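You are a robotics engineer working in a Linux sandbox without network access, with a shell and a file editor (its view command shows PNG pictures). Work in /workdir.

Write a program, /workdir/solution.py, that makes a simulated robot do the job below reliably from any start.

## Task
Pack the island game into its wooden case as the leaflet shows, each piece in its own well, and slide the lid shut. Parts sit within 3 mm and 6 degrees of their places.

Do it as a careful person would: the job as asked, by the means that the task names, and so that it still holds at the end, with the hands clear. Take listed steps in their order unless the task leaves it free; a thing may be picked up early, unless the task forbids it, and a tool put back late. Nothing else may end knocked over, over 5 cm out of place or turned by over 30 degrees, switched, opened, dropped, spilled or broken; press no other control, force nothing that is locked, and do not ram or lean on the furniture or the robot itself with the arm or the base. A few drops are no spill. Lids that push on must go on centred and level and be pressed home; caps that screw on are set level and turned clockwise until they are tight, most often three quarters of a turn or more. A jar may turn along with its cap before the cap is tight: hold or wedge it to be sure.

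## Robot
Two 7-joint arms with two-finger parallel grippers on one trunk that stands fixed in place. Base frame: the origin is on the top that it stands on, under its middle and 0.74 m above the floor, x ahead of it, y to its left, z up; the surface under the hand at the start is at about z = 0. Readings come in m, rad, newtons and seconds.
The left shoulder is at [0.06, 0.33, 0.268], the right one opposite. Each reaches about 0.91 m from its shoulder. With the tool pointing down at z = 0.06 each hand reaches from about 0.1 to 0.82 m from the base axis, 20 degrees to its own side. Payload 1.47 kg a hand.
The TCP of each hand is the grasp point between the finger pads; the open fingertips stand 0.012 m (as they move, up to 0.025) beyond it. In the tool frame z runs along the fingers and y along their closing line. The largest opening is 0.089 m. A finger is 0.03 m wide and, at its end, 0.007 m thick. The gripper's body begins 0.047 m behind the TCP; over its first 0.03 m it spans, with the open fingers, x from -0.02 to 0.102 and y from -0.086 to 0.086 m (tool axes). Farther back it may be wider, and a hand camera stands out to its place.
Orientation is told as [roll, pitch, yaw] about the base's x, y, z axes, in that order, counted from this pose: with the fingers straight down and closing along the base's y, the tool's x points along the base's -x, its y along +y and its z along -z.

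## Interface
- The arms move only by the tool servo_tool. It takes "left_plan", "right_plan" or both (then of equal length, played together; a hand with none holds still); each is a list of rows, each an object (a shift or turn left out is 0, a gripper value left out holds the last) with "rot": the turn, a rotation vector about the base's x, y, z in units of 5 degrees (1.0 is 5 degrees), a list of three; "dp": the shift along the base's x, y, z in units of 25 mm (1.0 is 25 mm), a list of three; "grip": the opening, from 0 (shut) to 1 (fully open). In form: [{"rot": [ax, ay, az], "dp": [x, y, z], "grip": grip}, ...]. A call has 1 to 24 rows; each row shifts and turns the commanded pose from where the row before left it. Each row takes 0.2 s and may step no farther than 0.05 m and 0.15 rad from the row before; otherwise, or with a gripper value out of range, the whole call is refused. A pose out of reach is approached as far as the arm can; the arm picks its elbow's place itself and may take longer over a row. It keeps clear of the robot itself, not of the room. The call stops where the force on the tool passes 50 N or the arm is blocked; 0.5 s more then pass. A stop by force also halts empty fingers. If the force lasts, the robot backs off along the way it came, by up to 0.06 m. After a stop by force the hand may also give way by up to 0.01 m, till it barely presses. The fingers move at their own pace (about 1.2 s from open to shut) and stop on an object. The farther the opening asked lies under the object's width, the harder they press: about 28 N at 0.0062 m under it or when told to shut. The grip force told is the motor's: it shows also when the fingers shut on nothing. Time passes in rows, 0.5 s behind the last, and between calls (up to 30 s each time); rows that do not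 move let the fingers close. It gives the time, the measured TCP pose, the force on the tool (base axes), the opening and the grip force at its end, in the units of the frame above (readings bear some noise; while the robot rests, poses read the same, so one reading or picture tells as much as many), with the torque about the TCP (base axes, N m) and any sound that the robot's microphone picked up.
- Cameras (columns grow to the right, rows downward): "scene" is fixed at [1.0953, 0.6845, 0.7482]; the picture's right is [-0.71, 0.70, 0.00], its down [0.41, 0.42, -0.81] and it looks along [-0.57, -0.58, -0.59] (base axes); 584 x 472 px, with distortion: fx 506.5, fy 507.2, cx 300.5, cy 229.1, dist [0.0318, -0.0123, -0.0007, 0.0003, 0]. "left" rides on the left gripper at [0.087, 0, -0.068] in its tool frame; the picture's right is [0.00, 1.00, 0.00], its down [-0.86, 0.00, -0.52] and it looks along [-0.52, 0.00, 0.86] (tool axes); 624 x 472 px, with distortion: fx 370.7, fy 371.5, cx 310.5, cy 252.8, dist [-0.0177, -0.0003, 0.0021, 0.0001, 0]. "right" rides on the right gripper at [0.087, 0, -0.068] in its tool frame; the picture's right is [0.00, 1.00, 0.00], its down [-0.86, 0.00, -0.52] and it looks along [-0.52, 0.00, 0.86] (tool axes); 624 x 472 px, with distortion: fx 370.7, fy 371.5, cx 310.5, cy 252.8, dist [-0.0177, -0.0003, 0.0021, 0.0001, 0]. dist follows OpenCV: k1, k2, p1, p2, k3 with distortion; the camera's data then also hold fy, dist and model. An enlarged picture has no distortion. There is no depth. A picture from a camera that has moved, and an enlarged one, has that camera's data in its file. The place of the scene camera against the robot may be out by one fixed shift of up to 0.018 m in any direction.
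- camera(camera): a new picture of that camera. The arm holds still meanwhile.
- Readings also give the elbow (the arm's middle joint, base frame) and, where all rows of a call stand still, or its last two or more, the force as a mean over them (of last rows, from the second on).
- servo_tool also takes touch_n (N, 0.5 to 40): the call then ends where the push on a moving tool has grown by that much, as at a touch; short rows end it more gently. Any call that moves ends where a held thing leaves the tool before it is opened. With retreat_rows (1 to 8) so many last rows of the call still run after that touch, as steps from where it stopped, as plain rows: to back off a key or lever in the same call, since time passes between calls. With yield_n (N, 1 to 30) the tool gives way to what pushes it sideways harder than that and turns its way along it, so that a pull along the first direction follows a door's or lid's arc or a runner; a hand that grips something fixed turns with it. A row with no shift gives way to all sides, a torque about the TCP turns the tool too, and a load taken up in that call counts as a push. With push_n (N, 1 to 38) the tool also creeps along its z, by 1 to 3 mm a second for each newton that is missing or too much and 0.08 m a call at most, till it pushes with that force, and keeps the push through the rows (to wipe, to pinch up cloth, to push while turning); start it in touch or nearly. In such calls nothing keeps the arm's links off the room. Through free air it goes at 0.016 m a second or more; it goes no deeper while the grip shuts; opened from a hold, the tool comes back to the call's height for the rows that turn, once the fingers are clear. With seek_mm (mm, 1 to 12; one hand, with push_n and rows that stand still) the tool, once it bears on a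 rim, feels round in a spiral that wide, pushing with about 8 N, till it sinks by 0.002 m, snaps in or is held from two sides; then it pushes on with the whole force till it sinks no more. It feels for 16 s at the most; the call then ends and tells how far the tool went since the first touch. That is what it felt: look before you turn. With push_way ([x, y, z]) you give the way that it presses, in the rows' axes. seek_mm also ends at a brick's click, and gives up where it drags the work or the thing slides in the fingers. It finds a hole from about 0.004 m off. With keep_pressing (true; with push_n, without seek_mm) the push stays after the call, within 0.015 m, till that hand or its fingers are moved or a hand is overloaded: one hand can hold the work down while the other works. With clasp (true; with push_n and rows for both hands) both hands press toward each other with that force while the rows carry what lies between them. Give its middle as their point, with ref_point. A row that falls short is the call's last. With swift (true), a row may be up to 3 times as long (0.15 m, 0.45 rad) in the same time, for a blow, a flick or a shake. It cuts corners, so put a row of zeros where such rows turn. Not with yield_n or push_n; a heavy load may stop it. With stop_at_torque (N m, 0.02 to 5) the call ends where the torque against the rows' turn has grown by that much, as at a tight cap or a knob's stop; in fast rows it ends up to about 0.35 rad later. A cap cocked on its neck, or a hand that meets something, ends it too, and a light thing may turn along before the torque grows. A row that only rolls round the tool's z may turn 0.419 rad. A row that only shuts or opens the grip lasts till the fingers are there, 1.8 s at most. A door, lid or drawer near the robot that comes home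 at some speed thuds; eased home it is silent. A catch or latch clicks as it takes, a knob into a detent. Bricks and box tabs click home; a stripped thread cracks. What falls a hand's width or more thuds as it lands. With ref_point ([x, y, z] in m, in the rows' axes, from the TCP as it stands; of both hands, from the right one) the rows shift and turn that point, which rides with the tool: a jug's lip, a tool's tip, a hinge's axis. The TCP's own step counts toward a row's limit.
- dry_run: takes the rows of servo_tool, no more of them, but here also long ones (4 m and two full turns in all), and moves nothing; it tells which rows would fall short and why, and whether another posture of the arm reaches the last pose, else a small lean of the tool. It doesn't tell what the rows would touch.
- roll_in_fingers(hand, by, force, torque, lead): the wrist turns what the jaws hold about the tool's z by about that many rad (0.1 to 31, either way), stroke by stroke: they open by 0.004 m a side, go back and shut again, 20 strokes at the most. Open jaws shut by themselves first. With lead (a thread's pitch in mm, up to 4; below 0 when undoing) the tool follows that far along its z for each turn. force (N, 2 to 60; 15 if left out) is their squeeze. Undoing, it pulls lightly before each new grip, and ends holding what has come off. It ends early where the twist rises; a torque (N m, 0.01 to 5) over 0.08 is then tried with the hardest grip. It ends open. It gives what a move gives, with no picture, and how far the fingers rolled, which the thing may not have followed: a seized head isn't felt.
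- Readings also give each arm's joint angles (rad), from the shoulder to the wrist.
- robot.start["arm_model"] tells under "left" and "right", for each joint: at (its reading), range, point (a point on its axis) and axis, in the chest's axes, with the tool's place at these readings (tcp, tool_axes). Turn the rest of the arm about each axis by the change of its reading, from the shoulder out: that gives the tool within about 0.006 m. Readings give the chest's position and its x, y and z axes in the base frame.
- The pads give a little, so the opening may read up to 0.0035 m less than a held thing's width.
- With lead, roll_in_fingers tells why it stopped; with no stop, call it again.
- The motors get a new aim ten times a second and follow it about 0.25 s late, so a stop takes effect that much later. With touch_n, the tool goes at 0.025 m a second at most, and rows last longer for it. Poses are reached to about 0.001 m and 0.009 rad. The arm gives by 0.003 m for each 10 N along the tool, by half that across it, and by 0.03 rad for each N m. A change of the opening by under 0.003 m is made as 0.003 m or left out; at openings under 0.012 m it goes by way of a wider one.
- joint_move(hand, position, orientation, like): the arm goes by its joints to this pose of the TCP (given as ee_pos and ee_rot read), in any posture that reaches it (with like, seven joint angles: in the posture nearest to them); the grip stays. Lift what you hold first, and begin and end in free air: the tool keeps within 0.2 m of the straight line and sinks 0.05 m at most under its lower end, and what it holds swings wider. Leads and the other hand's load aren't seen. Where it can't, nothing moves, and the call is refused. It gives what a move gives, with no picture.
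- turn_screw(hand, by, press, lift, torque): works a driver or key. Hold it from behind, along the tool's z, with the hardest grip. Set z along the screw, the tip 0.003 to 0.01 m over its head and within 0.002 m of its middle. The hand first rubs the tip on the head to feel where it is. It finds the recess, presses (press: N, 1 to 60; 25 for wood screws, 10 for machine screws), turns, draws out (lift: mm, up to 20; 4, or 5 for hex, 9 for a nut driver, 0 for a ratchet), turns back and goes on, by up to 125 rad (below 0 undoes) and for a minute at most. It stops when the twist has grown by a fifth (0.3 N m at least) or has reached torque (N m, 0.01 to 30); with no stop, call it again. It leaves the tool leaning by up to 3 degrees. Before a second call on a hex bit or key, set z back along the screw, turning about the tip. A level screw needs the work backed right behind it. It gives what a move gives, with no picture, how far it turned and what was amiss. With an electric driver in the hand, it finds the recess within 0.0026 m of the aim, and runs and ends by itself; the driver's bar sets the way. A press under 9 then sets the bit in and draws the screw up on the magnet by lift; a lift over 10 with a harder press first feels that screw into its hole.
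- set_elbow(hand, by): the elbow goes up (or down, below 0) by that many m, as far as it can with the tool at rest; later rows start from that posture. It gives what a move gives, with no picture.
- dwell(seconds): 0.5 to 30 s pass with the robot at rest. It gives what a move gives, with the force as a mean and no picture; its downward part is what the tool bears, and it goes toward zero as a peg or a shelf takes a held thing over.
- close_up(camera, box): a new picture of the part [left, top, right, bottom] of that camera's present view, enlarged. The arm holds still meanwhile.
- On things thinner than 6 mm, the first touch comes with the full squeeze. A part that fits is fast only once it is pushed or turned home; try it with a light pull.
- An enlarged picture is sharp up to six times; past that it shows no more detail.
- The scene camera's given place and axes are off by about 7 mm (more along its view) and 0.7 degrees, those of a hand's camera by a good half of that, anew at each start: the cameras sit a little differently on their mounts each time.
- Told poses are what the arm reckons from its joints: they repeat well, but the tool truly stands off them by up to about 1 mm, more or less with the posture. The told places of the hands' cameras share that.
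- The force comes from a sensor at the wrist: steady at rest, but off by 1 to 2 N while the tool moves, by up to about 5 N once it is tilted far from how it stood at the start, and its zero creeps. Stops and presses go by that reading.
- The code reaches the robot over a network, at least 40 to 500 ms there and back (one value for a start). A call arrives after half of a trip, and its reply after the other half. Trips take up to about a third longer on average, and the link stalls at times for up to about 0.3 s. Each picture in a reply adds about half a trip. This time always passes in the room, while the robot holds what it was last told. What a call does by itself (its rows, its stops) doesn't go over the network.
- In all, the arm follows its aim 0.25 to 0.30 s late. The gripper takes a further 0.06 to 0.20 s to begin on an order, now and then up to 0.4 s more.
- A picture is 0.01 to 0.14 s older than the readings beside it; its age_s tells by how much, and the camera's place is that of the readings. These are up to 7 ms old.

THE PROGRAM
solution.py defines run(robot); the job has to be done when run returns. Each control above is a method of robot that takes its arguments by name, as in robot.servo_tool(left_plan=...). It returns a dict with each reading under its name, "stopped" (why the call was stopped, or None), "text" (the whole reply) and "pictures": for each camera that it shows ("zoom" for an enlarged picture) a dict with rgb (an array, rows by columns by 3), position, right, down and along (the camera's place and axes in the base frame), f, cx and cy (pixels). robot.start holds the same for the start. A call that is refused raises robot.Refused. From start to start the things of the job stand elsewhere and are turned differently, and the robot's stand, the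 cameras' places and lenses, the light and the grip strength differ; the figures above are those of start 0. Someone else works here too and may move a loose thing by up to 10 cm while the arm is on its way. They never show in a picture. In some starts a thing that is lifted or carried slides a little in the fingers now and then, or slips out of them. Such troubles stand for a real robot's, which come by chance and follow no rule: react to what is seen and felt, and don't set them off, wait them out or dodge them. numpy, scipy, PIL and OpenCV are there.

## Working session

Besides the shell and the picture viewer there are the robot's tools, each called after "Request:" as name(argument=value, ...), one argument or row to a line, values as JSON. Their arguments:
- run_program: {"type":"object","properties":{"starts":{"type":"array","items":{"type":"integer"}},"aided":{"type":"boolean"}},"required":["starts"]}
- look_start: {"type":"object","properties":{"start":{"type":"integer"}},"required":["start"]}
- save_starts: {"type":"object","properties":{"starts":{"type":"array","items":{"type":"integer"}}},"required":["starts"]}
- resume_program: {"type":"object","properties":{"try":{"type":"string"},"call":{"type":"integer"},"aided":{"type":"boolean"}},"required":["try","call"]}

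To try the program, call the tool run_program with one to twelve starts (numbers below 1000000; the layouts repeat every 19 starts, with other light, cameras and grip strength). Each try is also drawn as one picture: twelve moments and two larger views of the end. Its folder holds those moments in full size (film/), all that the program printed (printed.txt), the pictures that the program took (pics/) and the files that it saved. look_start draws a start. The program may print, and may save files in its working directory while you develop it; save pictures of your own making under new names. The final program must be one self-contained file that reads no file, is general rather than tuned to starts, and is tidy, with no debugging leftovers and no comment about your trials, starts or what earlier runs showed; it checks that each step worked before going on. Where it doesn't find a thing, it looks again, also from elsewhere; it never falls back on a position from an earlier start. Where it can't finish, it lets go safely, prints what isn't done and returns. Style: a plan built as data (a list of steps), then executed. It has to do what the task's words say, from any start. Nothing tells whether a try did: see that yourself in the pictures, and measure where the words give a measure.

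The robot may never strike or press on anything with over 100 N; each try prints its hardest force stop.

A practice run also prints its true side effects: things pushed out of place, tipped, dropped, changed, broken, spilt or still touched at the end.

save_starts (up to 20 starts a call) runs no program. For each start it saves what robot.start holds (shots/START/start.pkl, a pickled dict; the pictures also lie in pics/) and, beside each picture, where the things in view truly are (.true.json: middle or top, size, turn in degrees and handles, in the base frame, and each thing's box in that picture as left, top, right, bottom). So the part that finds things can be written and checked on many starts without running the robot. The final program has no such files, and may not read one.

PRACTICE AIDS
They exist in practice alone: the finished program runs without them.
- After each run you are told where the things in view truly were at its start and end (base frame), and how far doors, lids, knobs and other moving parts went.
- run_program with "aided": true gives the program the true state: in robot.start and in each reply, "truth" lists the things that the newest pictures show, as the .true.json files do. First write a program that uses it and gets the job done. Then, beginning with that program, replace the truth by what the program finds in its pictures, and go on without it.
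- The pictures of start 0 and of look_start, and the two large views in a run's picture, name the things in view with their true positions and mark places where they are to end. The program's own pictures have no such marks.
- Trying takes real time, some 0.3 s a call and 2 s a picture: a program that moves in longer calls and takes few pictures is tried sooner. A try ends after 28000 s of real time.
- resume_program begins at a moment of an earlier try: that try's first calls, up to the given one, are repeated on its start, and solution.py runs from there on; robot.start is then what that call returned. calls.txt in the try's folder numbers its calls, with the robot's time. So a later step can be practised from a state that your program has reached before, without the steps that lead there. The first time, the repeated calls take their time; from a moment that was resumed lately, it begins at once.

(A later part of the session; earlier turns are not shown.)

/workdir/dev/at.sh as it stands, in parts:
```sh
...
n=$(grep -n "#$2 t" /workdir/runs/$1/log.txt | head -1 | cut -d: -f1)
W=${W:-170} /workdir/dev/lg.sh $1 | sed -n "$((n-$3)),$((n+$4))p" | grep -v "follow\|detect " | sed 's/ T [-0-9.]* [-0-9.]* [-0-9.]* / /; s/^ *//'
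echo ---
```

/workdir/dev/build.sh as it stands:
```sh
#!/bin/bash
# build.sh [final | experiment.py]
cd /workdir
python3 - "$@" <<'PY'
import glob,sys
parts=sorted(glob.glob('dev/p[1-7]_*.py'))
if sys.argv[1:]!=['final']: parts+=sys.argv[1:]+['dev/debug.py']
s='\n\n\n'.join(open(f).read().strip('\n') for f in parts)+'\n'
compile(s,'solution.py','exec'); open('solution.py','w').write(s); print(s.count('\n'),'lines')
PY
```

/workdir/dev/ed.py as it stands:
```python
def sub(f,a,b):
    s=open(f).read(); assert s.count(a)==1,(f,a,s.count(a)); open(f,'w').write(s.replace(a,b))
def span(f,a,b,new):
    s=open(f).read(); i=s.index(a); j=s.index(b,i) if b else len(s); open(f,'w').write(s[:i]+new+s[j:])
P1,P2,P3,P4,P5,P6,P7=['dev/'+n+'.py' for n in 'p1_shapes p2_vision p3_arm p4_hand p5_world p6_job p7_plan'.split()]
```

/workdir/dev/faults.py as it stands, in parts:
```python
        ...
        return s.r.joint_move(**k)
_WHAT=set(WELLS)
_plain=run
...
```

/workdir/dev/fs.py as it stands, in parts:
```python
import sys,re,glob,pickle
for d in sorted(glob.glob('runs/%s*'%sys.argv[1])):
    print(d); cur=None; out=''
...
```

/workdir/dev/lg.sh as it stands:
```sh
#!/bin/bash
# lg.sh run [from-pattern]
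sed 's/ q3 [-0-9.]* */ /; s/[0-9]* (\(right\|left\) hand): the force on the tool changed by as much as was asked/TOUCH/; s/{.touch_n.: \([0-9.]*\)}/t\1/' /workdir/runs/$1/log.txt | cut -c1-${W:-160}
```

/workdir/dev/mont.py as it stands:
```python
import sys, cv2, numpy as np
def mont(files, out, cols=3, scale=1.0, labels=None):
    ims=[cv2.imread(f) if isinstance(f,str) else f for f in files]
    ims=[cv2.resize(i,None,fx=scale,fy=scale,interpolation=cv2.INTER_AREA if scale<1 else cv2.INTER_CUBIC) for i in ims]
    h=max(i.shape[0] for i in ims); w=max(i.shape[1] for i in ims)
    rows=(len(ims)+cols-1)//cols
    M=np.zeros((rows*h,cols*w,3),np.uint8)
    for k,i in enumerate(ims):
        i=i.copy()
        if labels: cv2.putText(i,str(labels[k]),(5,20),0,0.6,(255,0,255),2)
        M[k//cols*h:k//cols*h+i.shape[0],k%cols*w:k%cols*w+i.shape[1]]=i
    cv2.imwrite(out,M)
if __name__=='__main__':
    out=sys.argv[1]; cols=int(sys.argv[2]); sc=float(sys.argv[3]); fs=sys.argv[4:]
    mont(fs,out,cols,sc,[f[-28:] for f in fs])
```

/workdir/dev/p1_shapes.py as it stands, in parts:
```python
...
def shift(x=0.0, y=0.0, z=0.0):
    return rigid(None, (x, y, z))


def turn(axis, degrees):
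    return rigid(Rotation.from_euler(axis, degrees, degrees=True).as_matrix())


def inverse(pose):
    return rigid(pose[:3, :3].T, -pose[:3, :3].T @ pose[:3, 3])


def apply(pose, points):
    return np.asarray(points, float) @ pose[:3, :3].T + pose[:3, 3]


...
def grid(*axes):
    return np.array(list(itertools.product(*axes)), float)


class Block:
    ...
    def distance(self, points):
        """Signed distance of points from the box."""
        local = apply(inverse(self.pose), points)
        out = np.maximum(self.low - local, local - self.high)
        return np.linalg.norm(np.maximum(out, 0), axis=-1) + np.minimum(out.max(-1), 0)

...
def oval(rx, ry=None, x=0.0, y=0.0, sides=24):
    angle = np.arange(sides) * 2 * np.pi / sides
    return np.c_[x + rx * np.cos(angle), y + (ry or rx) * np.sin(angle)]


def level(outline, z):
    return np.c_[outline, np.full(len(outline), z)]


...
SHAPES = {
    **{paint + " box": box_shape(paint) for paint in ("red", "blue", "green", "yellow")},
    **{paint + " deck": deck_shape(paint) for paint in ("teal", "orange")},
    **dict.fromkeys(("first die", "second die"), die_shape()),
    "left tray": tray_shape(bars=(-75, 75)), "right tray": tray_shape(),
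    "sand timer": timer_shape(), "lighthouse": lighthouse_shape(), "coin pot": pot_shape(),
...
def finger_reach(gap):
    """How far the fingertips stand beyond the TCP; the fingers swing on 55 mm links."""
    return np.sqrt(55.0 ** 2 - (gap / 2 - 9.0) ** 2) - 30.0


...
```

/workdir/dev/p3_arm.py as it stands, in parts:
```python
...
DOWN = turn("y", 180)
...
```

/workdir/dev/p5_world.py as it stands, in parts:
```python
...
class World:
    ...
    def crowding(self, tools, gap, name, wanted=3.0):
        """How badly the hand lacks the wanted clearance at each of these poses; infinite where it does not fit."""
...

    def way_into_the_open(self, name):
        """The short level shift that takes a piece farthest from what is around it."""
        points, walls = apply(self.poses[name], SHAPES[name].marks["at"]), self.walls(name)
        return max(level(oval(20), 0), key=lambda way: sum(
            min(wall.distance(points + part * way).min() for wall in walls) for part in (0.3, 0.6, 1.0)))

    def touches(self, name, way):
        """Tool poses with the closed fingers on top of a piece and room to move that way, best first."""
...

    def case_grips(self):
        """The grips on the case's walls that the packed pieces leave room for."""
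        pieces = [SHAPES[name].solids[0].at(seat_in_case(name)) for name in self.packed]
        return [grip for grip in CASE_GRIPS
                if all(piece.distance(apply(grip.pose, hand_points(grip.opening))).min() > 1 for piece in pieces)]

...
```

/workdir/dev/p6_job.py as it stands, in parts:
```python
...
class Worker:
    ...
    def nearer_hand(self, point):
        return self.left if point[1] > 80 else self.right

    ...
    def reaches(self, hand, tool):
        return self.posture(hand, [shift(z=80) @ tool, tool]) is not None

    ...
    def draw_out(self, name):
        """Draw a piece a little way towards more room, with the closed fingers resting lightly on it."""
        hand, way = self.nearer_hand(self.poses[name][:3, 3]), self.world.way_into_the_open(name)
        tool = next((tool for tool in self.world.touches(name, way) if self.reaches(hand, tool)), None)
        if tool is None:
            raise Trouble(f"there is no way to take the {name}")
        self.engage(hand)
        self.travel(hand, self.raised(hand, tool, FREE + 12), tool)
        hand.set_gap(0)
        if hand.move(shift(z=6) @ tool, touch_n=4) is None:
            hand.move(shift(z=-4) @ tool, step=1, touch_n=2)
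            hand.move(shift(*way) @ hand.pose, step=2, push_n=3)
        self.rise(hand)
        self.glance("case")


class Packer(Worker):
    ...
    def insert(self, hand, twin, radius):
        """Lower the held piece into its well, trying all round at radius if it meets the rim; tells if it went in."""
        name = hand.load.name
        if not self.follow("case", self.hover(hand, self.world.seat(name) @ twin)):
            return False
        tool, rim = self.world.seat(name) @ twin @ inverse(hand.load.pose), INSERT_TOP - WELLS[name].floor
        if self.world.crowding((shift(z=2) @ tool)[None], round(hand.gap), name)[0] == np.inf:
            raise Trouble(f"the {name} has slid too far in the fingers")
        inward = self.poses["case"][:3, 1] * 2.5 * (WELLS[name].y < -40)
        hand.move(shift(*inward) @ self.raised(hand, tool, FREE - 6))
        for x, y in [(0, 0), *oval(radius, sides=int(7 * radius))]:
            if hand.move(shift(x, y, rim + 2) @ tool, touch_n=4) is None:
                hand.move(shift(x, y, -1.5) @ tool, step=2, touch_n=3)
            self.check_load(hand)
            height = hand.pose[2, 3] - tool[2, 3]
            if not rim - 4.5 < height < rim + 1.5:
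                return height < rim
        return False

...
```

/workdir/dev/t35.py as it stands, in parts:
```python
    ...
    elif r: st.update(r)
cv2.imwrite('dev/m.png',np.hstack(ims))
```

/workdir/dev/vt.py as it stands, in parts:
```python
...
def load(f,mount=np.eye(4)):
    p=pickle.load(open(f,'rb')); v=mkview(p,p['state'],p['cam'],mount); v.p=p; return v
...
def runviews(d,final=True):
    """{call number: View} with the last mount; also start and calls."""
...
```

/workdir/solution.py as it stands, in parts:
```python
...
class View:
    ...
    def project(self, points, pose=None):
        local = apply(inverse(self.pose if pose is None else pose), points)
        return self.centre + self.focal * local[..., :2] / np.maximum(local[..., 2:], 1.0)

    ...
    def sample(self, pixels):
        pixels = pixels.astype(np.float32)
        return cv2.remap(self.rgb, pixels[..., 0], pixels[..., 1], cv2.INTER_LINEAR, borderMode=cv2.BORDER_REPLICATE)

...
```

```bash
cd /workdir && python3 - <<'E'
exec(open('dev/ed.py').read())
span(P5,'    def way_into_the_open','    def case_grips','''    def strokes(self, name):
        """A level shift that draws the top of a piece into the open, and poses of the closed fingers for it."""
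        points, walls = apply(self.poses[name], SHAPES[name].spots["at"]), self.walls(name)
        top = points[points[:, 2] > points[:, 2].max() - 2].mean(0)
        ways, below = level(oval(20), 0), np.r_[top[:2], points[:, 2].mean()]
        room = [np.min([wall.distance(below + part * ways) for wall in walls], axis=0) for part in (0.3, 0.6, 1.0)]
        way = ways[np.sum(room, axis=0).argmax()]
        choices = grid(range(-90, 91, 15), (0, -15, 15), (0, -10, 10))
        tools = np.array([shift(*top) @ turn("z", 180 + swing) @ turn("x", tilt) @ DOWN @ shift(x, 0, -finger_reach(0))
                          for swing, tilt, x in choices])
        costs = abs(choices) @ [0.02, 0.2, 0.3]
        costs += self.crowding(tools, 0, name) + self.crowding(shift(*way) @ tools, 0, name)
        return way, [tools[number] for number in np.argsort(costs) if costs[number] < np.inf]

''')
sub(P6,'''        hand, way = self.nearer_hand(self.poses[name][:3, 3]), self.world.way_into_the_open(name)
        tool = next((tool for tool in self.world.touches(name, way) if self.reaches(hand, tool)), None)
''','''        hand = self.nearer_hand(self.poses[name][:3, 3])
        way, tools = self.world.strokes(name)
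        tool = next((tool for tool in tools if self.reaches(hand, tool)), None)
''')
E
dev/build.sh
```

```text
2144 lines
```

Request:
run_program(
  starts=[100,101,102,103,104,105,106,107],
)

```text
start 100: the program ran to its end; ended at 521 s after 365 calls; force stops 0; side effects: none; picture: runs/020_start100/film.png
truly, at the start (base frame, m): game case middle [0.527, -0.02, 0.032], turned -17.0 degrees; player box middle [0.446, -0.287, 0.023], turned 90.0 degrees; player box middle [0.446, -0.417, 0.023], turned 90.0 degrees; player box middle [0.446, -0.222, 0.023], turned 90.0 degrees; player box middle [0.446, -0.352, 0.023], turned 90.0 degrees; card deck middle [0.531, -0.262, 0.027], turned 90.0 degrees; card deck middle [0.531, -0.377, 0.027], turned 90.0 degrees; sand timer middle [0.616, -0.385, 0.017], turned 180.0 degrees; game die middle [0.616, -0.288, 0.015], turned 90.0 degrees; game die middle [0.605, 0.306, 0.015], turned 93.0 degrees; coin pot middle [0.609, 0.226, 0.022], turned 93.0 degrees; lighthouse pawn middle [0.616, -0.223, 0.026], turned 90.0 degrees; sliding lid middle [0.42, 0.351, 0.027], turned 37.0 degrees; island game leaflet middle [0.203, -0.02, 0.133], turned 93.0 degrees; island game tray middle [0.531, -0.317, 0.008], turned 90.0 degrees; island game tray middle [0.505, 0.3, 0.009], turned 93.0 degrees
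truly, at the end (base frame, m): game case middle [0.479, -0.001, 0.032], turned 90.0 degrees; sliding lid middle [0.478, 0.003, 0.064], turned 90.0 degrees; island game tray middle [0.531, -0.317, 0.008], turned 90.0 degrees; island game tray middle [0.505, 0.3, 0.009], turned 93.0 degrees; green shorts middle [0.286, -0.612, 0.036], its own corners (two of the hem, then the upper outer ends) [[0.246, -0.66, 0.005], [0.356, -0.64, 0.005], [0.373, -0.663, 0.03], [0.243, -0.703, 0.009]], the middle of its top edge [0.371, -0.62, 0.049], 19% lying open; clothes basket middle [0.295, -0.61, 0.043], turned 90.0 degrees
The game is packed and the lid is shut. cpu 51

start 101: the program ran to its end; ended at 627 s after 416 calls; force stops 0; side effects: none; picture: runs/020_start101/film.png
truly, at the start (base frame, m): game case middle [0.524, 0.038, 0.032], turned 16.0 degrees; player box middle [0.43, -0.235, 0.023], turned 90.0 degrees; player box middle [0.43, -0.365, 0.023], turned 90.0 degrees; player box middle [0.43, -0.17, 0.023], turned 90.0 degrees; player box middle [0.43, -0.3, 0.023], turned 90.0 degrees; card deck middle [0.515, -0.21, 0.027], turned 90.0 degrees; card deck middle [0.515, -0.325, 0.027], turned 90.0 degrees; sand timer middle [0.6, -0.333, 0.017], turned -180.0 degrees; game die middle [0.6, -0.235, 0.015], turned 90.0 degrees; game die middle [0.62, 0.372, 0.015], turned 86.0 degrees; coin pot middle [0.615, 0.292, 0.022], turned 86.0 degrees; lighthouse pawn middle [0.6, -0.17, 0.026], turned 90.0 degrees; sliding lid middle [0.441, 0.456, 0.028], turned 72.0 degrees; island game leaflet middle [0.227, -0.019, 0.133], turned 90.0 degrees; island game tray middle [0.521, 0.378, 0.009], turned 86.0 degrees; island game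 tray middle [0.515, -0.265, 0.008], turned 90.0 degrees
truly, at the end (base frame, m): game case middle [0.479, 0.013, 0.032], turned 90.0 degrees; sliding lid middle [0.479, 0.017, 0.064], turned 90.0 degrees; island game tray middle [0.521, 0.378, 0.009], turned 86.0 degrees; island game tray middle [0.515, -0.265, 0.008], turned 90.0 degrees; green shorts middle [0.286, -0.562, 0.036], its own corners (two of the hem, then the upper outer ends) [[0.246, -0.61, 0.005], [0.356, -0.591, 0.005], [0.373, -0.613, 0.03], [0.243, -0.653, 0.009]], the middle of its top edge [0.371, -0.57, 0.049], 19% lying open; clothes basket middle [0.295, -0.56, 0.043], turned 90.0 degrees
the lighthouse does not go into its well. The game is packed and the lid is shut. cpu 74

start 102: the program ran to its end; ended at 597 s after 381 calls; force stops 0; side effects: none; picture: runs/020_start102/film.png
truly, at the start (base frame, m): game case middle [0.431, 0.041, 0.032], turned -176.0 degrees; player box middle [0.387, -0.275, 0.023], turned 86.0 degrees; player box middle [0.377, -0.404, 0.023], turned 86.0 degrees; player box middle [0.392, -0.21, 0.023], turned 86.0 degrees; player box middle [0.382, -0.339, 0.023], turned 86.0 degrees; card deck middle [0.474, -0.256, 0.027], turned 86.0 degrees; card deck middle [0.465, -0.371, 0.027], turned 86.0 degrees; sand timer middle [0.549, -0.385, 0.017], turned 176.0 degrees; game die middle [0.557, -0.288, 0.015], turned 86.0 degrees; game die middle [0.565, 0.33, 0.015], turned 94.0 degrees; coin pot middle [0.571, 0.25, 0.022], turned 94.0 degrees; lighthouse pawn middle [0.561, -0.223, 0.026], turned 86.0 degrees; sliding lid middle [0.378, 0.412, 0.027], turned 4.0 degrees; island game tray middle [0.466, 0.323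, 0.009], turned 94.0 degrees; island game tray middle [0.469, -0.311, 0.008], turned 86.0 degrees; island game leaflet middle [0.173, 0.014, 0.133], turned 87.0 degrees
truly, at the end (base frame, m): game case middle [0.479, -0.001, 0.032], turned 90.0 degrees; sliding lid middle [0.48, 0.003, 0.064], turned 90.0 degrees; island game tray middle [0.466, 0.323, 0.009], turned 94.0 degrees; island game tray middle [0.469, -0.311, 0.008], turned 86.0 degrees; clothes basket middle [0.245, -0.61, 0.043], turned 90.0 degrees; green shorts middle [0.236, -0.612, 0.036], its own corners (two of the hem, then the upper outer ends) [[0.196, -0.66, 0.005], [0.306, -0.64, 0.005], [0.323, -0.663, 0.03], [0.193, -0.703, 0.009]], the middle of its top edge [0.321, -0.62, 0.049], 19% lying open
the blue box has moved. The game is packed and the lid is shut. cpu 67

start 103: the program ran to its end; ended at 571 s after 362 calls; force stops 0; side effects: none; picture: runs/020_start103/film.png
truly, at the start (base frame, m): game case middle [0.554, 0.123, 0.032], turned 2.0 degrees; player box middle [0.427, -0.193, 0.023], turned 93.0 degrees; player box middle [0.433, -0.323, 0.023], turned 93.0 degrees; player box middle [0.424, -0.128, 0.023], turned 93.0 degrees; player box middle [0.43, -0.258, 0.023], turned 93.0 degrees; card deck middle [0.511, -0.164, 0.027], turned 93.0 degrees; card deck middle [0.516, -0.279, 0.027], turned 93.0 degrees; sand timer middle [0.602, -0.282, 0.017], turned -177.0 degrees; game die middle [0.597, -0.185, 0.015], turned 93.0 degrees; game die middle [0.616, 0.398, 0.015], turned 94.0 degrees; coin pot middle [0.622, 0.318, 0.022], turned 94.0 degrees; lighthouse pawn middle [0.594, -0.12, 0.026], turned 93.0 degrees; sliding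 lid middle [0.441, 0.425, 0.028], turned 93.0 degrees; island game leaflet middle [0.222, -0.022, 0.133], turned 86.0 degrees; island game tray middle [0.513, -0.219, 0.008], turned 93.0 degrees; island game tray middle [0.517, 0.391, 0.009], turned 94.0 degrees
truly, at the end (base frame, m): game case middle [0.479, 0.062, 0.032], turned 90.0 degrees; sliding lid middle [0.479, 0.066, 0.064], turned 90.0 degrees; island game tray middle [0.517, 0.391, 0.009], turned 94.0 degrees; green shorts middle [0.286, -0.512, 0.036], its own corners (two of the hem, then the upper outer ends) [[0.246, -0.56, 0.005], [0.356, -0.541, 0.005], [0.373, -0.563, 0.03], [0.243, -0.603, 0.009]], the middle of its top edge [0.371, -0.52, 0.049], 19% lying open; clothes basket middle [0.295, -0.51, 0.043], turned 90.0 degrees; island game tray middle [0.513, -0.219, 0.008], turned 93.0 degrees
The game is packed and the lid is shut. cpu 59

start 104: the program ran to its end; ended at 548 s after 353 calls; force stops 0; side effects: none; picture: runs/020_start104/film.png
truly, at the start (base frame, m): game case middle [0.433, -0.058, 0.032], turned -78.0 degrees; player box middle [0.367, -0.339, 0.023], turned 92.0 degrees; player box middle [0.371, -0.469, 0.023], turned 92.0 degrees; player box middle [0.365, -0.274, 0.023], turned 92.0 degrees; player box middle [0.369, -0.404, 0.023], turned 92.0 degrees; card deck middle [0.451, -0.312, 0.027], turned 92.0 degrees; card deck middle [0.454, -0.427, 0.027], turned 92.0 degrees; sand timer middle [0.54, -0.432, 0.017], turned -178.0 degrees; game die middle [0.537, -0.335, 0.015], turned 92.0 degrees; game die middle [0.568, 0.285, 0.015], turned 87.0 degrees; coin pot middle [0.564, 0.205, 0.022], turned 87.0 degrees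; lighthouse pawn middle [0.535, -0.27, 0.026], turned 92.0 degrees; sliding lid middle [0.348, 0.363, 0.027], turned 25.0 degrees; island game leaflet middle [0.183, -0.026, 0.133], turned 91.0 degrees; island game tray middle [0.468, 0.291, 0.009], turned 87.0 degrees; island game tray middle [0.453, -0.367, 0.008], turned 92.0 degrees
truly, at the end (base frame, m): game case middle [0.481, 0.0, 0.032], turned 90.0 degrees; sliding lid middle [0.481, 0.004, 0.064], turned 90.0 degrees; island game tray middle [0.453, -0.367, 0.008], turned 92.0 degrees; island game tray middle [0.468, 0.291, 0.009], turned 87.0 degrees; clothes basket middle [0.245, -0.66, 0.043], turned 90.0 degrees; green shorts middle [0.236, -0.662, 0.036], its own corners (two of the hem, then the upper outer ends) [[0.196, -0.71, 0.005], [0.306, -0.691, 0.005], [0.323, -0.713, 0.03], [0.193, -0.753, 0.009]], the middle of its top edge [0.321, -0.67, 0.049], 19% lying open
The game is packed and the lid is shut. cpu 58

start 105: the program ran to its end; ended at 541 s after 353 calls; force stops 0; side effects: none; picture: runs/020_start105/film.png
truly, at the start (base frame, m): game case middle [0.506, -0.045, 0.032], turned -167.0 degrees; player box middle [0.43, -0.285, 0.023], turned 90.0 degrees; player box middle [0.43, -0.415, 0.023], turned 90.0 degrees; player box middle [0.43, -0.22, 0.023], turned 90.0 degrees; player box middle [0.43, -0.35, 0.023], turned 90.0 degrees; card deck middle [0.515, -0.26, 0.027], turned 90.0 degrees; card deck middle [0.515, -0.375, 0.027], turned 90.0 degrees; sand timer middle [0.6, -0.382, 0.017], turned -180.0 degrees; game die middle [0.6, -0.285, 0.015], turned 90.0 degrees; game die middle [0.607, 0.303, 0.015], turned 88.0 degrees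; coin pot middle [0.604, 0.223, 0.022], turned 88.0 degrees; lighthouse pawn middle [0.6, -0.22, 0.026], turned 90.0 degrees; sliding lid middle [0.465, 0.309, 0.028], turned 88.0 degrees; island game tray middle [0.515, -0.315, 0.008], turned 90.0 degrees; island game leaflet middle [0.204, -0.025, 0.133], turned 94.0 degrees; island game tray middle [0.507, 0.307, 0.009], turned 88.0 degrees
truly, at the end (base frame, m): game case middle [0.48, -0.002, 0.032], turned 90.0 degrees; sliding lid middle [0.48, 0.002, 0.064], turned 90.0 degrees; island game tray middle [0.515, -0.315, 0.008], turned 90.0 degrees; island game tray middle [0.507, 0.307, 0.009], turned 88.0 degrees; green shorts middle [0.286, -0.612, 0.036], its own corners (two of the hem, then the upper outer ends) [[0.246, -0.66, 0.005], [0.356, -0.64, 0.005], [0.373, -0.663, 0.03], [0.243, -0.703, 0.009]], the middle of its top edge [0.371, -0.62, 0.049], 19% lying open; clothes basket middle [0.295, -0.61, 0.043], turned 90.0 degrees
The game is packed and the lid is shut. cpu 50

start 106: the program ran to its end; ended at 594 s after 357 calls; force stops 0; side effects: none; picture: runs/020_start106/film.png
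truly, at the start (base frame, m): game case middle [0.541, -0.003, 0.032], turned -82.0 degrees; player box middle [0.43, -0.285, 0.023], turned 90.0 degrees; player box middle [0.43, -0.415, 0.023], turned 90.0 degrees; player box middle [0.43, -0.22, 0.023], turned 90.0 degrees; player box middle [0.43, -0.35, 0.023], turned 90.0 degrees; card deck middle [0.515, -0.26, 0.027], turned 90.0 degrees; card deck middle [0.515, -0.375, 0.027], turned 90.0 degrees; sand timer middle [0.6, -0.383, 0.017], turned -180.0 degrees; game die middle [0.6, -0.285, 0.015], turned 90.0 degrees; game die middle [0.607, 0.316, 0.015], turned 90.0 degrees; coin pot middle [0.606, 0.236, 0.022], turned 90.0 degrees; lighthouse pawn middle [0.6, -0.22, 0.026], turned 90.0 degrees; sliding lid middle [0.413, 0.383, 0.027], turned 28.0 degrees; island game leaflet middle [0.201, 0.002, 0.133], turned 89.0 degrees; island game tray middle [0.507, 0.316, 0.009], turned 90.0 degrees; island game tray middle [0.515, -0.315, 0.008], turned 90.0 degrees
truly, at the end (base frame, m): game case middle [0.481, 0.001, 0.032], turned 90.0 degrees; sliding lid middle [0.481, 0.005, 0.064], turned 90.0 degrees; island game tray middle [0.507, 0.316, 0.009], turned 90.0 degrees; island game tray middle [0.515, -0.315, 0.008], turned 90.0 degrees; green shorts middle [0.286, -0.612, 0.036], its own corners (two of the hem, then the upper outer ends) [[0.246, -0.66, 0.005], [0.356, -0.641, 0.005], [0.373, -0.663, 0.03], [0.243, -0.703, 0.009]], the middle of its top edge [0.371, -0.62, 0.049], 19% lying open; clothes basket middle [0.295, -0.61, 0.043], turned 90.0 degrees
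The game is packed and the lid is shut. cpu 52

start 107: the program ran to its end; ended at 498 s after 337 calls; force stops 0; side effects: none; picture: runs/020_start107/film.png
truly, at the start (base frame, m): game case middle [0.52, -0.01, 0.032], turned 103.0 degrees; player box middle [0.43, -0.285, 0.023], turned 90.0 degrees; player box middle [0.43, -0.415, 0.023], turned 90.0 degrees; player box middle [0.43, -0.22, 0.023], turned 90.0 degrees; player box middle [0.43, -0.35, 0.023], turned 90.0 degrees; card deck middle [0.515, -0.26, 0.027], turned 90.0 degrees; card deck middle [0.515, -0.375, 0.027], turned 90.0 degrees; sand timer middle [0.6, -0.382, 0.017], turned -180.0 degrees; game die middle [0.6, -0.285, 0.015], turned 90.0 degrees; game die middle [0.625, 0.328, 0.015], turned 92.0 degrees; coin pot middle [0.628, 0.248, 0.022], turned 92.0 degrees; lighthouse pawn middle [0.6, -0.22, 0.026], turned 90.0 degrees; sliding lid middle [0.459, 0.43, 0.027], turned -22.0 degrees; island game leaflet middle [0.237, -0.079, 0.133], turned 94.0 degrees; island game tray middle [0.525, 0.324, 0.009], turned 92.0 degrees; island game tray middle [0.515, -0.315, 0.008], turned 90.0 degrees
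truly, at the end (base frame, m): game case middle [0.519, -0.011, 0.032], turned 103.0 degrees; sliding lid middle [0.518, -0.007, 0.064], turned 103.0 degrees; island game tray middle [0.525, 0.324, 0.009], turned 92.0 degrees; island game tray middle [0.515, -0.315, 0.008], turned 90.0 degrees; green shorts middle [0.286, -0.612, 0.036], its own corners (two of the hem, then the upper outer ends) [[0.246, -0.66, 0.005], [0.356, -0.64, 0.005], [0.373, -0.663, 0.03], [0.243, -0.703, 0.009]], the middle of its top edge [0.371, -0.62, 0.049], 19% lying open; clothes basket middle [0.295, -0.61, 0.043], turned 90.0 degrees
The game is packed and the lid is shut. cpu 52
```

```bash
cd /workdir && cp solution.py dev/good_020.py && cat > dev/chk.py <<'E'
from vt import *
import re
ims=[]
for d in sorted(glob.glob('runs/%s*'%sys.argv[1])):
    V,start,calls=runviews(d); L=open(d+'/log.txt').read()
    m=re.findall(r'shows_seated second die \[V(\d+) V(\d+)\]',L)
    if not m: print(d,'no review'); continue
    v=V[int(m[-1][0])]; C=v.snap['poses']['case']
    u,w=np.meshgrid(np.arange(-125,125,.5),np.arange(95,-95,-.5))
    im=np.ascontiguousarray(v.sample(v.project(apply(C,np.stack([u,w,u*0+35],-1)))).clip(0,255).astype('u1')[:,:,::-1])
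    cv2.putText(im,d[5:],(5,16),0,.55,(0,255,0),2); ims.append(im)
while len(ims)%4: ims.append(ims[0]*0)
cv2.imwrite('dev/m.png',cv2.resize(np.vstack([np.hstack(ims[i:i+4]) for i in range(0,len(ims),4)]),None,fx=.8,fy=.8,interpolation=cv2.INTER_AREA))
E
python3 dev/chk.py 020; W=150 dev/lg.sh 020_start101 | awk '/> pack lighthouse/{f=1} /> pack coin/{f=0} f' | grep -v "follow\|refit case\|measure_load\|plan_move" | sed 's/ T [-0-9.]* [-0-9.]* [-0-9.]* / /; s/^ *//' | head -60
```

```text
> pack lighthouse
> arrange_case 
> glance lighthouse
#196 t310 r j (632.9 -158.5 134.0 y-160.1 l6.9) F 0.0 0.4 -0.6 g88.8/0 
refit lighthouse [V197] (600.2 -170.1 25.5 y159.6 l0.0) 3.00 => (600.8 -170.4 25.5 y160.7 l0.0) e0.88 p0.71 s1.00 m0.82
refit lighthouse [V197] (600.8 -170.4 25.5 y160.7 l0.0) 3.00 => (600.8 -170.4 25.5 y160.6 l0.0) e0.86 p0.71 s1.00 m0.81
refit first die [V197] (600.9 -235.8 15.0 y89.7 l0.0) 3.00 => (600.6 -235.1 15.0 y90.2 l0.0) e0.83 p0.72 s1.00 m0.79
< glance True
choose_grip => [[(-0.0 0.0 18.0 y-0.0 l0.0) 19.50 35.50] (482.7 101.9 29.3 y105.1 l0.0)]
> take right lighthouse [(-0.0 0.0 18.0 y-0.0 l0.0) 19.50 35.50]
#198 t313 r j (600.9 -170.0 99.8 y100.3 l0.3) F -0.2 0.2 -0.3 g88.8/0 
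#199 t315 r s (600.9 -170.2 99.8 y100.4 l0.3) F -0.2 0.3 -0.3 g36.0/0 
refit lighthouse [V200] (600.8 -170.4 25.5 y100.6 l0.0) 3.00 => (600.1 -170.4 25.5 y100.9 l0.0) e0.83 p0.81 s1.00 m0.82
#201 t316 r s (599.7 -171.0 103.9 y100.9 l0.2) F -0.3 0.5 -0.1 g36.0/0 
#202 t318 r s (600.1 -170.2 62.8 y100.9 l0.2) F -0.3 0.3 0.0 g36.0/0 t5 
#203 t320 r s (600.0 -170.3 43.6 y100.9 l0.2) F -0.6 0.6 0.0 g36.0/0 t4 
refit lighthouse [V204] (600.1 -170.4 25.5 y100.9 l0.0) 1.50 => (600.3 -170.8 25.5 y100.9 l0.0) e0.92 p0.88 s1.00 m0.91
#205 t322 r s (600.1 -170.3 43.5 y100.9 l0.2) F -0.5 0.5 0.0 g19.2/20 
> seat right (0.0 0.0 0.0 y15.0 l0.0)
> insert right (0.0 0.0 0.0 y15.0 l0.0) 0.90
> hover right (482.7 101.9 29.3 y105.1 l0.0)
#206 t323 r s (599.9 -170.4 115.3 y100.9 l0.2) F -0.2 0.3 -0.2 g19.2/21 
#207 t324 r j (482.8 102.6 114.8 y105.0 l0.3) F -0.1 -0.2 -0.4 g18.4/21 
refine [V208] (482.8 102.0 96.8 y105.0 l0.3) => (482.9 101.0 96.8 y105.0 l0.3) e0.73 p0.82 s0.97 m0.76
refine [V208] (482.8 102.0 96.8 y105.0 l0.3) => (482.1 102.8 94.7 y105.0 l0.7) e0.89 p0.83 s0.97 m0.87
< hover V208
#209 t326 r s (481.8 104.1 108.3 y105.0 l0.2) F -0.4 0.2 -0.2 g18.4/21 
#210 t328 r s (481.4 104.1 61.3 y105.0 l0.2) F -0.2 0.3 -0.1 g18.4/21 t4 
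#211 t329 r s (481.4 104.3 61.3 y105.0 l0.2) F 0.0 0.4 0.0 g18.4/21 t3 TOUCH
< insert False
> insert right (0.0 0.0 0.0 y15.0 l0.0) 1.60
> hover right (482.1 102.4 29.3 y105.2 l0.0)
#212 t330 r s (481.4 103.9 114.1 y105.0 l0.3) F -0.1 0.3 -0.5 g18.4/21 
#213 t331 r j (481.8 104.3 114.4 y105.0 l0.2) F -0.4 0.1 -0.6 g18.4/20 
refine [V214] (481.9 102.7 96.4 y105.0 l0.2) => (482.1 102.3 96.4 y105.0 l0.2) e0.77 p0.82 s0.99 m0.79
refine [V214] (481.9 102.7 96.4 y105.0 l0.2) => (481.5 104.1 94.6 y105.0 l0.8) e0.90 p0.84 s0.99 m0.88
< hover V214
#215 t332 r s (482.4 104.2 108.6 y105.0 l0.2) F -0.1 0.4 -0.6 g18.4/21 
#216 t335 r s (482.3 103.9 61.3 y105.0 l0.2) F 0.0 0.5 0.0 g18.4/21 t4 
#217 t336 r s (482.3 104.1 61.3 y105.0 l0.2) F 0.1 0.5 0.2 g18.4/20 t3 TOUCH
< insert False
> insert right (0.0 0.0 0.0 y15.0 l0.0) 0.90
> hover right (482.5 102.0 29.3 y105.2 l0.0)
#218 t337 r s (481.6 103.5 114.0 y105.0 l0.3) F -0.3 0.1 -0.3 g18.4/21 
#219 t338 r j (481.9 103.8 114.5 y105.0 l0.2) F -0.4 0.3 -0.4 g18.4/21 
refine [V220] (482.2 101.8 96.5 y105.0 l0.2) => (482.1 101.5 96.5 y105.0 l0.2) e0.77 p0.85 s0.97 m0.79
refine [V220] (482.2 101.8 96.5 y105.0 l0.2) => (481.6 103.3 94.8 y105.0 l0.8) e0.90 p0.84 s0.97 m0.88
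< hover V220
#221 t339 r s (482.0 103.8 108.4 y105.0 l0.2) F -0.2 0.4 -0.4 g18.4/22 
#222 t342 r s (482.1 103.9 61.3 y105.0 l0.2) F -0.3 0.4 0.3 g18.4/21 t4 
#223 t343 r s (482.2 104.1 61.3 y105.0 l0.2) F -0.3 0.6 0.5 g18.4/21 t3 TOUCH
< insert False
> insert right (0.0 0.0 0.0 y15.0 l0.0) 2.40
> hover right (482.5 101.9 29.3 y105.2 l0.0)
#224 t344 r s (482.2 104.0 114.3 y105.0 l0.2) F -0.3 0.1 -0.1 g18.4/21 
#225 t345 r j (482.2 104.0 114.2 y105.0 l0.2) F -0.3 0.2 -0.2 g18.4/21 
refine [V226] (482.4 101.7 96.2 y105.0 l0.2) => (482.4 101.7 96.2 y105.0 l0.2) e0.74 p0.83 s0.98 m0.77
refine [V226] (482.4 101.7 96.2 y105.0 l0.2) => (481.9 103.8 94.2 y105.0 l1.1) e0.88 p0.84 s0.99 m0.87
< hover V226
#227 t346 r s (482.2 104.3 109.0 y105.0 l0.2) F -0.2 0.5 -0.4 g18.4/21 
```

View /workdir/dev/m.png

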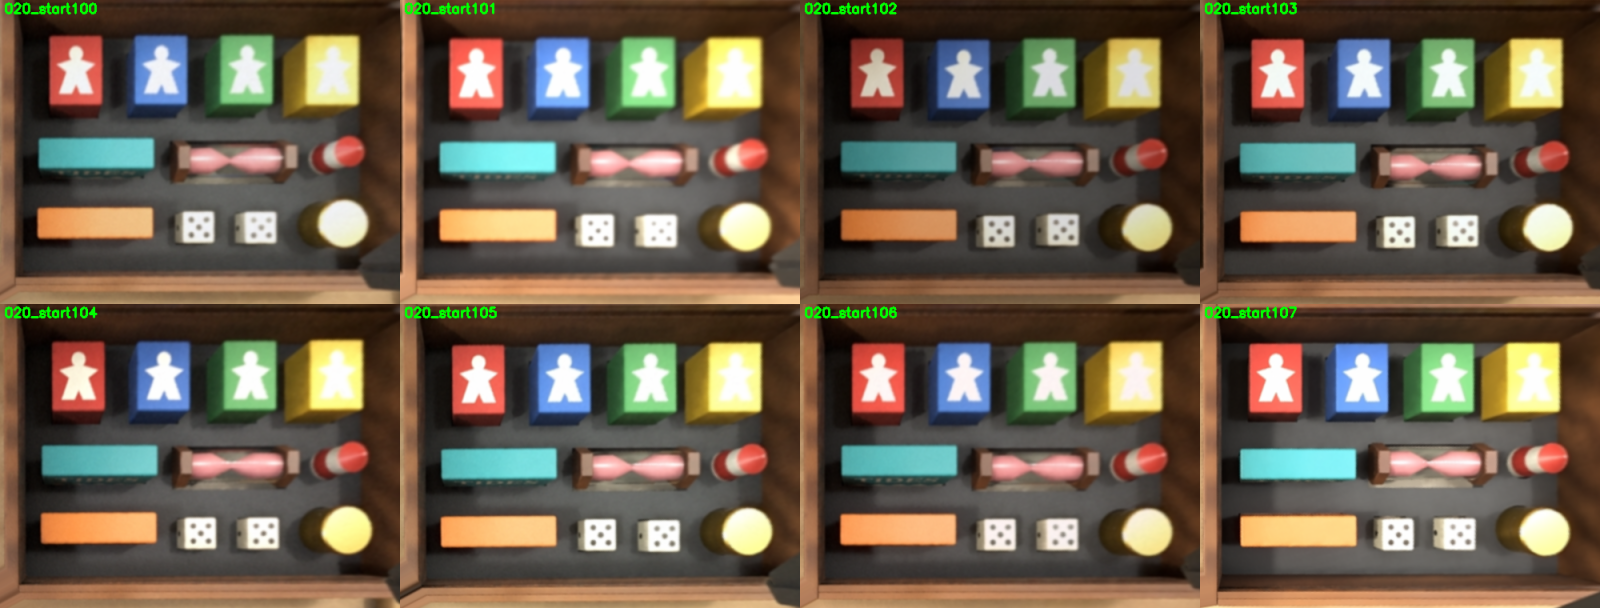

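```bash
cd /workdir && python3 - <<'E'
exec(open('dev/ed.py').read())
sub(P6,'''            if not rim - 4.5 < height < rim + 1.5:
''','''            if rim + 1.5 <= height < rim + 4:       # the piece hangs lower in the fingers than it looked
                hand.load = hand.load._replace(pose=inverse(hand.pose) @ shift(z=rim - height) @ self.poses[name])
            if not rim - 4.5 < height < rim + 1.5:
''')
E
sed 's/^_WHAT=set(WELLS)/_WHAT={"lid","case","lighthouse","sand timer"}/' dev/faults.py > dev/faults2.py; dev/build.sh dev/faults2.py
```

```text
2179 lines
```

Request:
run_program(
  starts=[40,43,45,48],
  aided=true,
)

```text
start 40: the program ran to its end; ended at 519 s after 350 calls; force stops 8, the hardest at 58 N; side effects: none; picture: runs/021_start40/film.png
truly, at the start (base frame, m): game case middle [0.503, 0.124, 0.032], turned -5.0 degrees; player box middle [0.445, -0.173, 0.023], turned 83.0 degrees; player box middle [0.429, -0.302, 0.023], turned 83.0 degrees; player box middle [0.453, -0.109, 0.023], turned 83.0 degrees; player box middle [0.437, -0.238, 0.023], turned 83.0 degrees; card deck middle [0.533, -0.159, 0.027], turned 83.0 degrees; card deck middle [0.519, -0.273, 0.027], turned 83.0 degrees; sand timer middle [0.602, -0.291, 0.017], turned 173.0 degrees; game die middle [0.614, -0.194, 0.015], turned 83.0 degrees; game die middle [0.614, 0.445, 0.015], turned 90.0 degrees; coin pot middle [0.614, 0.365, 0.022], turned 90.0 degrees; lighthouse pawn middle [0.622, -0.13, 0.026], turned 83.0 degrees; sliding lid middle [0.472, 0.445, 0.028], turned 90.0 degrees; island game tray middle [0.514, 0.445, 0.009], turned 90.0 degrees; island game leaflet middle [0.217, 0.073, 0.133], turned 90.0 degrees; island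 game tray middle [0.526, -0.214, 0.008], turned 83.0 degrees
truly, at the end (base frame, m): game case middle [0.479, 0.076, 0.032], turned 90.0 degrees; player box middle [0.434, -0.001, 0.025], turned 90.0 degrees; player box middle [0.433, 0.05, 0.025], turned 90.0 degrees; player box middle [0.433, 0.102, 0.025], turned 90.0 degrees; player box middle [0.433, 0.154, 0.025], turned 90.0 degrees; card deck middle [0.486, 0.01, 0.028], turned 90.0 degrees; card deck middle [0.526, 0.011, 0.028], turned 90.0 degrees; sand timer middle [0.484, 0.101, 0.023], turned -180.0 degrees; game die middle [0.528, 0.077, 0.023], turned 90.0 degrees; game die middle [0.528, 0.116, 0.023], turned 90.0 degrees; coin pot middle [0.526, 0.162, 0.026], turned 85.0 degrees; lighthouse pawn middle [0.482, 0.165, 0.03], turned 101.0 degrees; sliding lid middle [0.472, 0.445, 0.028], turned 90.0 degrees; green shorts middle [0.286, -0.512, 0.036], its own corners (two of the hem, then the upper outer ends) [[0.246, -0.56, 0.005], [0.356, -0.541, 0.005], [0.373, -0.563, 0.03], [0.243, -0.603, 0.009]], the middle of its top edge [0.371, -0.52, 0.049], 19% lying open; clothes basket middle [0.295, -0.51, 0.043], turned 90.0 degrees; island game leaflet middle [0.217, 0.073, 0.133], turned 90.0 degrees
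the left hand did not get where it should.x10 Not done stand the case so that the lid can slide in cpu 53

start 43: the program ran to its end; ended at 993 s after 588 calls; force stops 0; side effects: none; picture: runs/021_start43/film.png
truly, at the start (base frame, m): game case middle [0.527, -0.02, 0.032], turned -17.0 degrees; player box middle [0.446, -0.287, 0.023], turned 90.0 degrees; player box middle [0.446, -0.417, 0.023], turned 90.0 degrees; player box middle [0.446, -0.222, 0.023], turned 90.0 degrees; player box middle [0.446, -0.352, 0.023], turned 90.0 degrees; card deck middle [0.531, -0.262, 0.027], turned 90.0 degrees; card deck middle [0.531, -0.377, 0.027], turned 90.0 degrees; sand timer middle [0.616, -0.385, 0.017], turned 180.0 degrees; game die middle [0.616, -0.288, 0.015], turned 90.0 degrees; game die middle [0.605, 0.306, 0.015], turned 93.0 degrees; coin pot middle [0.609, 0.226, 0.022], turned 93.0 degrees; lighthouse pawn middle [0.616, -0.223, 0.026], turned 90.0 degrees; sliding lid middle [0.42, 0.351, 0.027], turned 37.0 degrees; island game tray middle [0.505, 0.3, 0.009], turned 93.0 degrees; island game tray middle [0.531, -0.317, 0.008], turned 90.0 degrees; island game leaflet middle [0.203, -0.02, 0.133], turned 93.0 degrees
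truly, at the end (base frame, m): game case middle [0.479, 0.011, 0.032], turned 90.0 degrees; sliding lid middle [0.48, 0.015, 0.064], turned 90.0 degrees; island game tray middle [0.531, -0.317, 0.008], turned 90.0 degrees; island game tray middle [0.503, 0.302, 0.009], turned 93.0 degrees; green shorts middle [0.286, -0.612, 0.036], its own corners (two of the hem, then the upper outer ends) [[0.246, -0.66, 0.005], [0.356, -0.64, 0.005], [0.373, -0.663, 0.03], [0.243, -0.703, 0.009]], the middle of its top edge [0.371, -0.62, 0.049], 19% lying open; clothes basket middle [0.295, -0.61, 0.043], turned 90.0 degrees
the right hand did not get where it should. the lid has moved. the lid does not enter its grooves. The game is packed cpu 140

start 45: the program ran to its end; ended at 674 s after 442 calls; force stops 0; side effects: none; picture: runs/021_start45/film.png
truly, at the start (base frame, m): game case middle [0.431, 0.041, 0.032], turned -176.0 degrees; player box middle [0.387, -0.275, 0.023], turned 86.0 degrees; player box middle [0.377, -0.404, 0.023], turned 86.0 degrees; player box middle [0.392, -0.21, 0.023], turned 86.0 degrees; player box middle [0.382, -0.34, 0.023], turned 86.0 degrees; card deck middle [0.474, -0.256, 0.027], turned 86.0 degrees; card deck middle [0.465, -0.371, 0.027], turned 86.0 degrees; sand timer middle [0.549, -0.385, 0.017], turned 176.0 degrees; game die middle [0.556, -0.288, 0.015], turned 86.0 degrees; game die middle [0.565, 0.33, 0.015], turned 94.0 degrees; coin pot middle [0.571, 0.25, 0.022], turned 94.0 degrees; lighthouse pawn middle [0.561, -0.223, 0.026], turned 86.0 degrees; sliding lid middle [0.378, 0.411, 0.027], turned 4.0 degrees; island game tray middle [0.469, -0.311, 0.008], turned 86.0 degrees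; island game leaflet middle [0.173, 0.014, 0.133], turned 87.0 degrees; island game tray middle [0.466, 0.323, 0.009], turned 94.0 degrees
truly, at the end (base frame, m): game case middle [0.479, -0.007, 0.032], turned 90.0 degrees; sliding lid middle [0.479, -0.003, 0.064], turned 90.0 degrees; island game tray middle [0.466, 0.323, 0.009], turned 94.0 degrees; island game tray middle [0.469, -0.311, 0.008], turned 86.0 degrees; clothes basket middle [0.245, -0.61, 0.043], turned 90.0 degrees; green shorts middle [0.236, -0.612, 0.036], its own corners (two of the hem, then the upper outer ends) [[0.196, -0.66, 0.005], [0.306, -0.641, 0.005], [0.323, -0.663, 0.03], [0.193, -0.703, 0.009]], the middle of its top edge [0.321, -0.62, 0.049], 19% lying open
the left hand did not get where it should. The game is packed cpu 93

start 48: the program ran to its end; ended at 886 s after 577 calls; force stops 0; side effects: none; picture: runs/021_start48/film.png
truly, at the start (base frame, m): game case middle [0.506, -0.045, 0.032], turned -167.0 degrees; player box middle [0.43, -0.285, 0.023], turned 90.0 degrees; player box middle [0.43, -0.415, 0.023], turned 90.0 degrees; player box middle [0.43, -0.22, 0.023], turned 90.0 degrees; player box middle [0.43, -0.35, 0.023], turned 90.0 degrees; card deck middle [0.515, -0.26, 0.027], turned 90.0 degrees; card deck middle [0.515, -0.375, 0.027], turned 90.0 degrees; sand timer middle [0.6, -0.382, 0.017], turned -180.0 degrees; game die middle [0.6, -0.285, 0.015], turned 90.0 degrees; game die middle [0.607, 0.303, 0.015], turned 88.0 degrees; coin pot middle [0.604, 0.223, 0.022], turned 88.0 degrees; lighthouse pawn middle [0.6, -0.22, 0.026], turned 90.0 degrees; sliding lid middle [0.465, 0.309, 0.028], turned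 88.0 degrees; island game tray middle [0.515, -0.315, 0.008], turned 90.0 degrees; island game leaflet middle [0.204, -0.025, 0.133], turned 94.0 degrees; island game tray middle [0.507, 0.307, 0.009], turned 88.0 degrees
truly, at the end (base frame, m): game case middle [0.479, -0.001, 0.032], turned 90.0 degrees; player box middle [0.433, -0.079, 0.025], turned 90.0 degrees; player box middle [0.433, -0.026, 0.025], turned 90.0 degrees; player box middle [0.433, 0.025, 0.025], turned 90.0 degrees; player box middle [0.433, 0.078, 0.025], turned 90.0 degrees; card deck middle [0.485, -0.067, 0.028], turned 90.0 degrees; card deck middle [0.525, -0.067, 0.028], turned 90.0 degrees; sand timer middle [0.483, 0.023, 0.023], turned 180.0 degrees; game die middle [0.528, -0.001, 0.023], turned 90.0 degrees; game die middle [0.529, 0.039, 0.023], turned 90.0 degrees; coin pot middle [0.526, 0.086, 0.026], turned 94.0 degrees; lighthouse pawn middle [0.482, 0.088, 0.03], turned 113.0 degrees; sliding lid middle [0.479, 0.264, 0.025], turned 88.0 degrees; island game tray middle [0.515, -0.315, 0.008], turned 90.0 degrees; island game tray middle [0.507, 0.307, 0.009], turned 88.0 degrees; green shorts middle [0.286, -0.612, 0.036], its own corners (two of the hem, then the upper outer ends) [[0.246, -0.66, 0.005], [0.356, -0.64, 0.005], [0.373, -0.663, 0.03], [0.243, -0.703, 0.009]], the middle of its top edge [0.371, -0.62, 0.049], 19% lying open
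the right hand did not get where it should. the coin pot has moved. something is in the way to the lid.x4 Not done feed the lid into its grooves cpu 112
```

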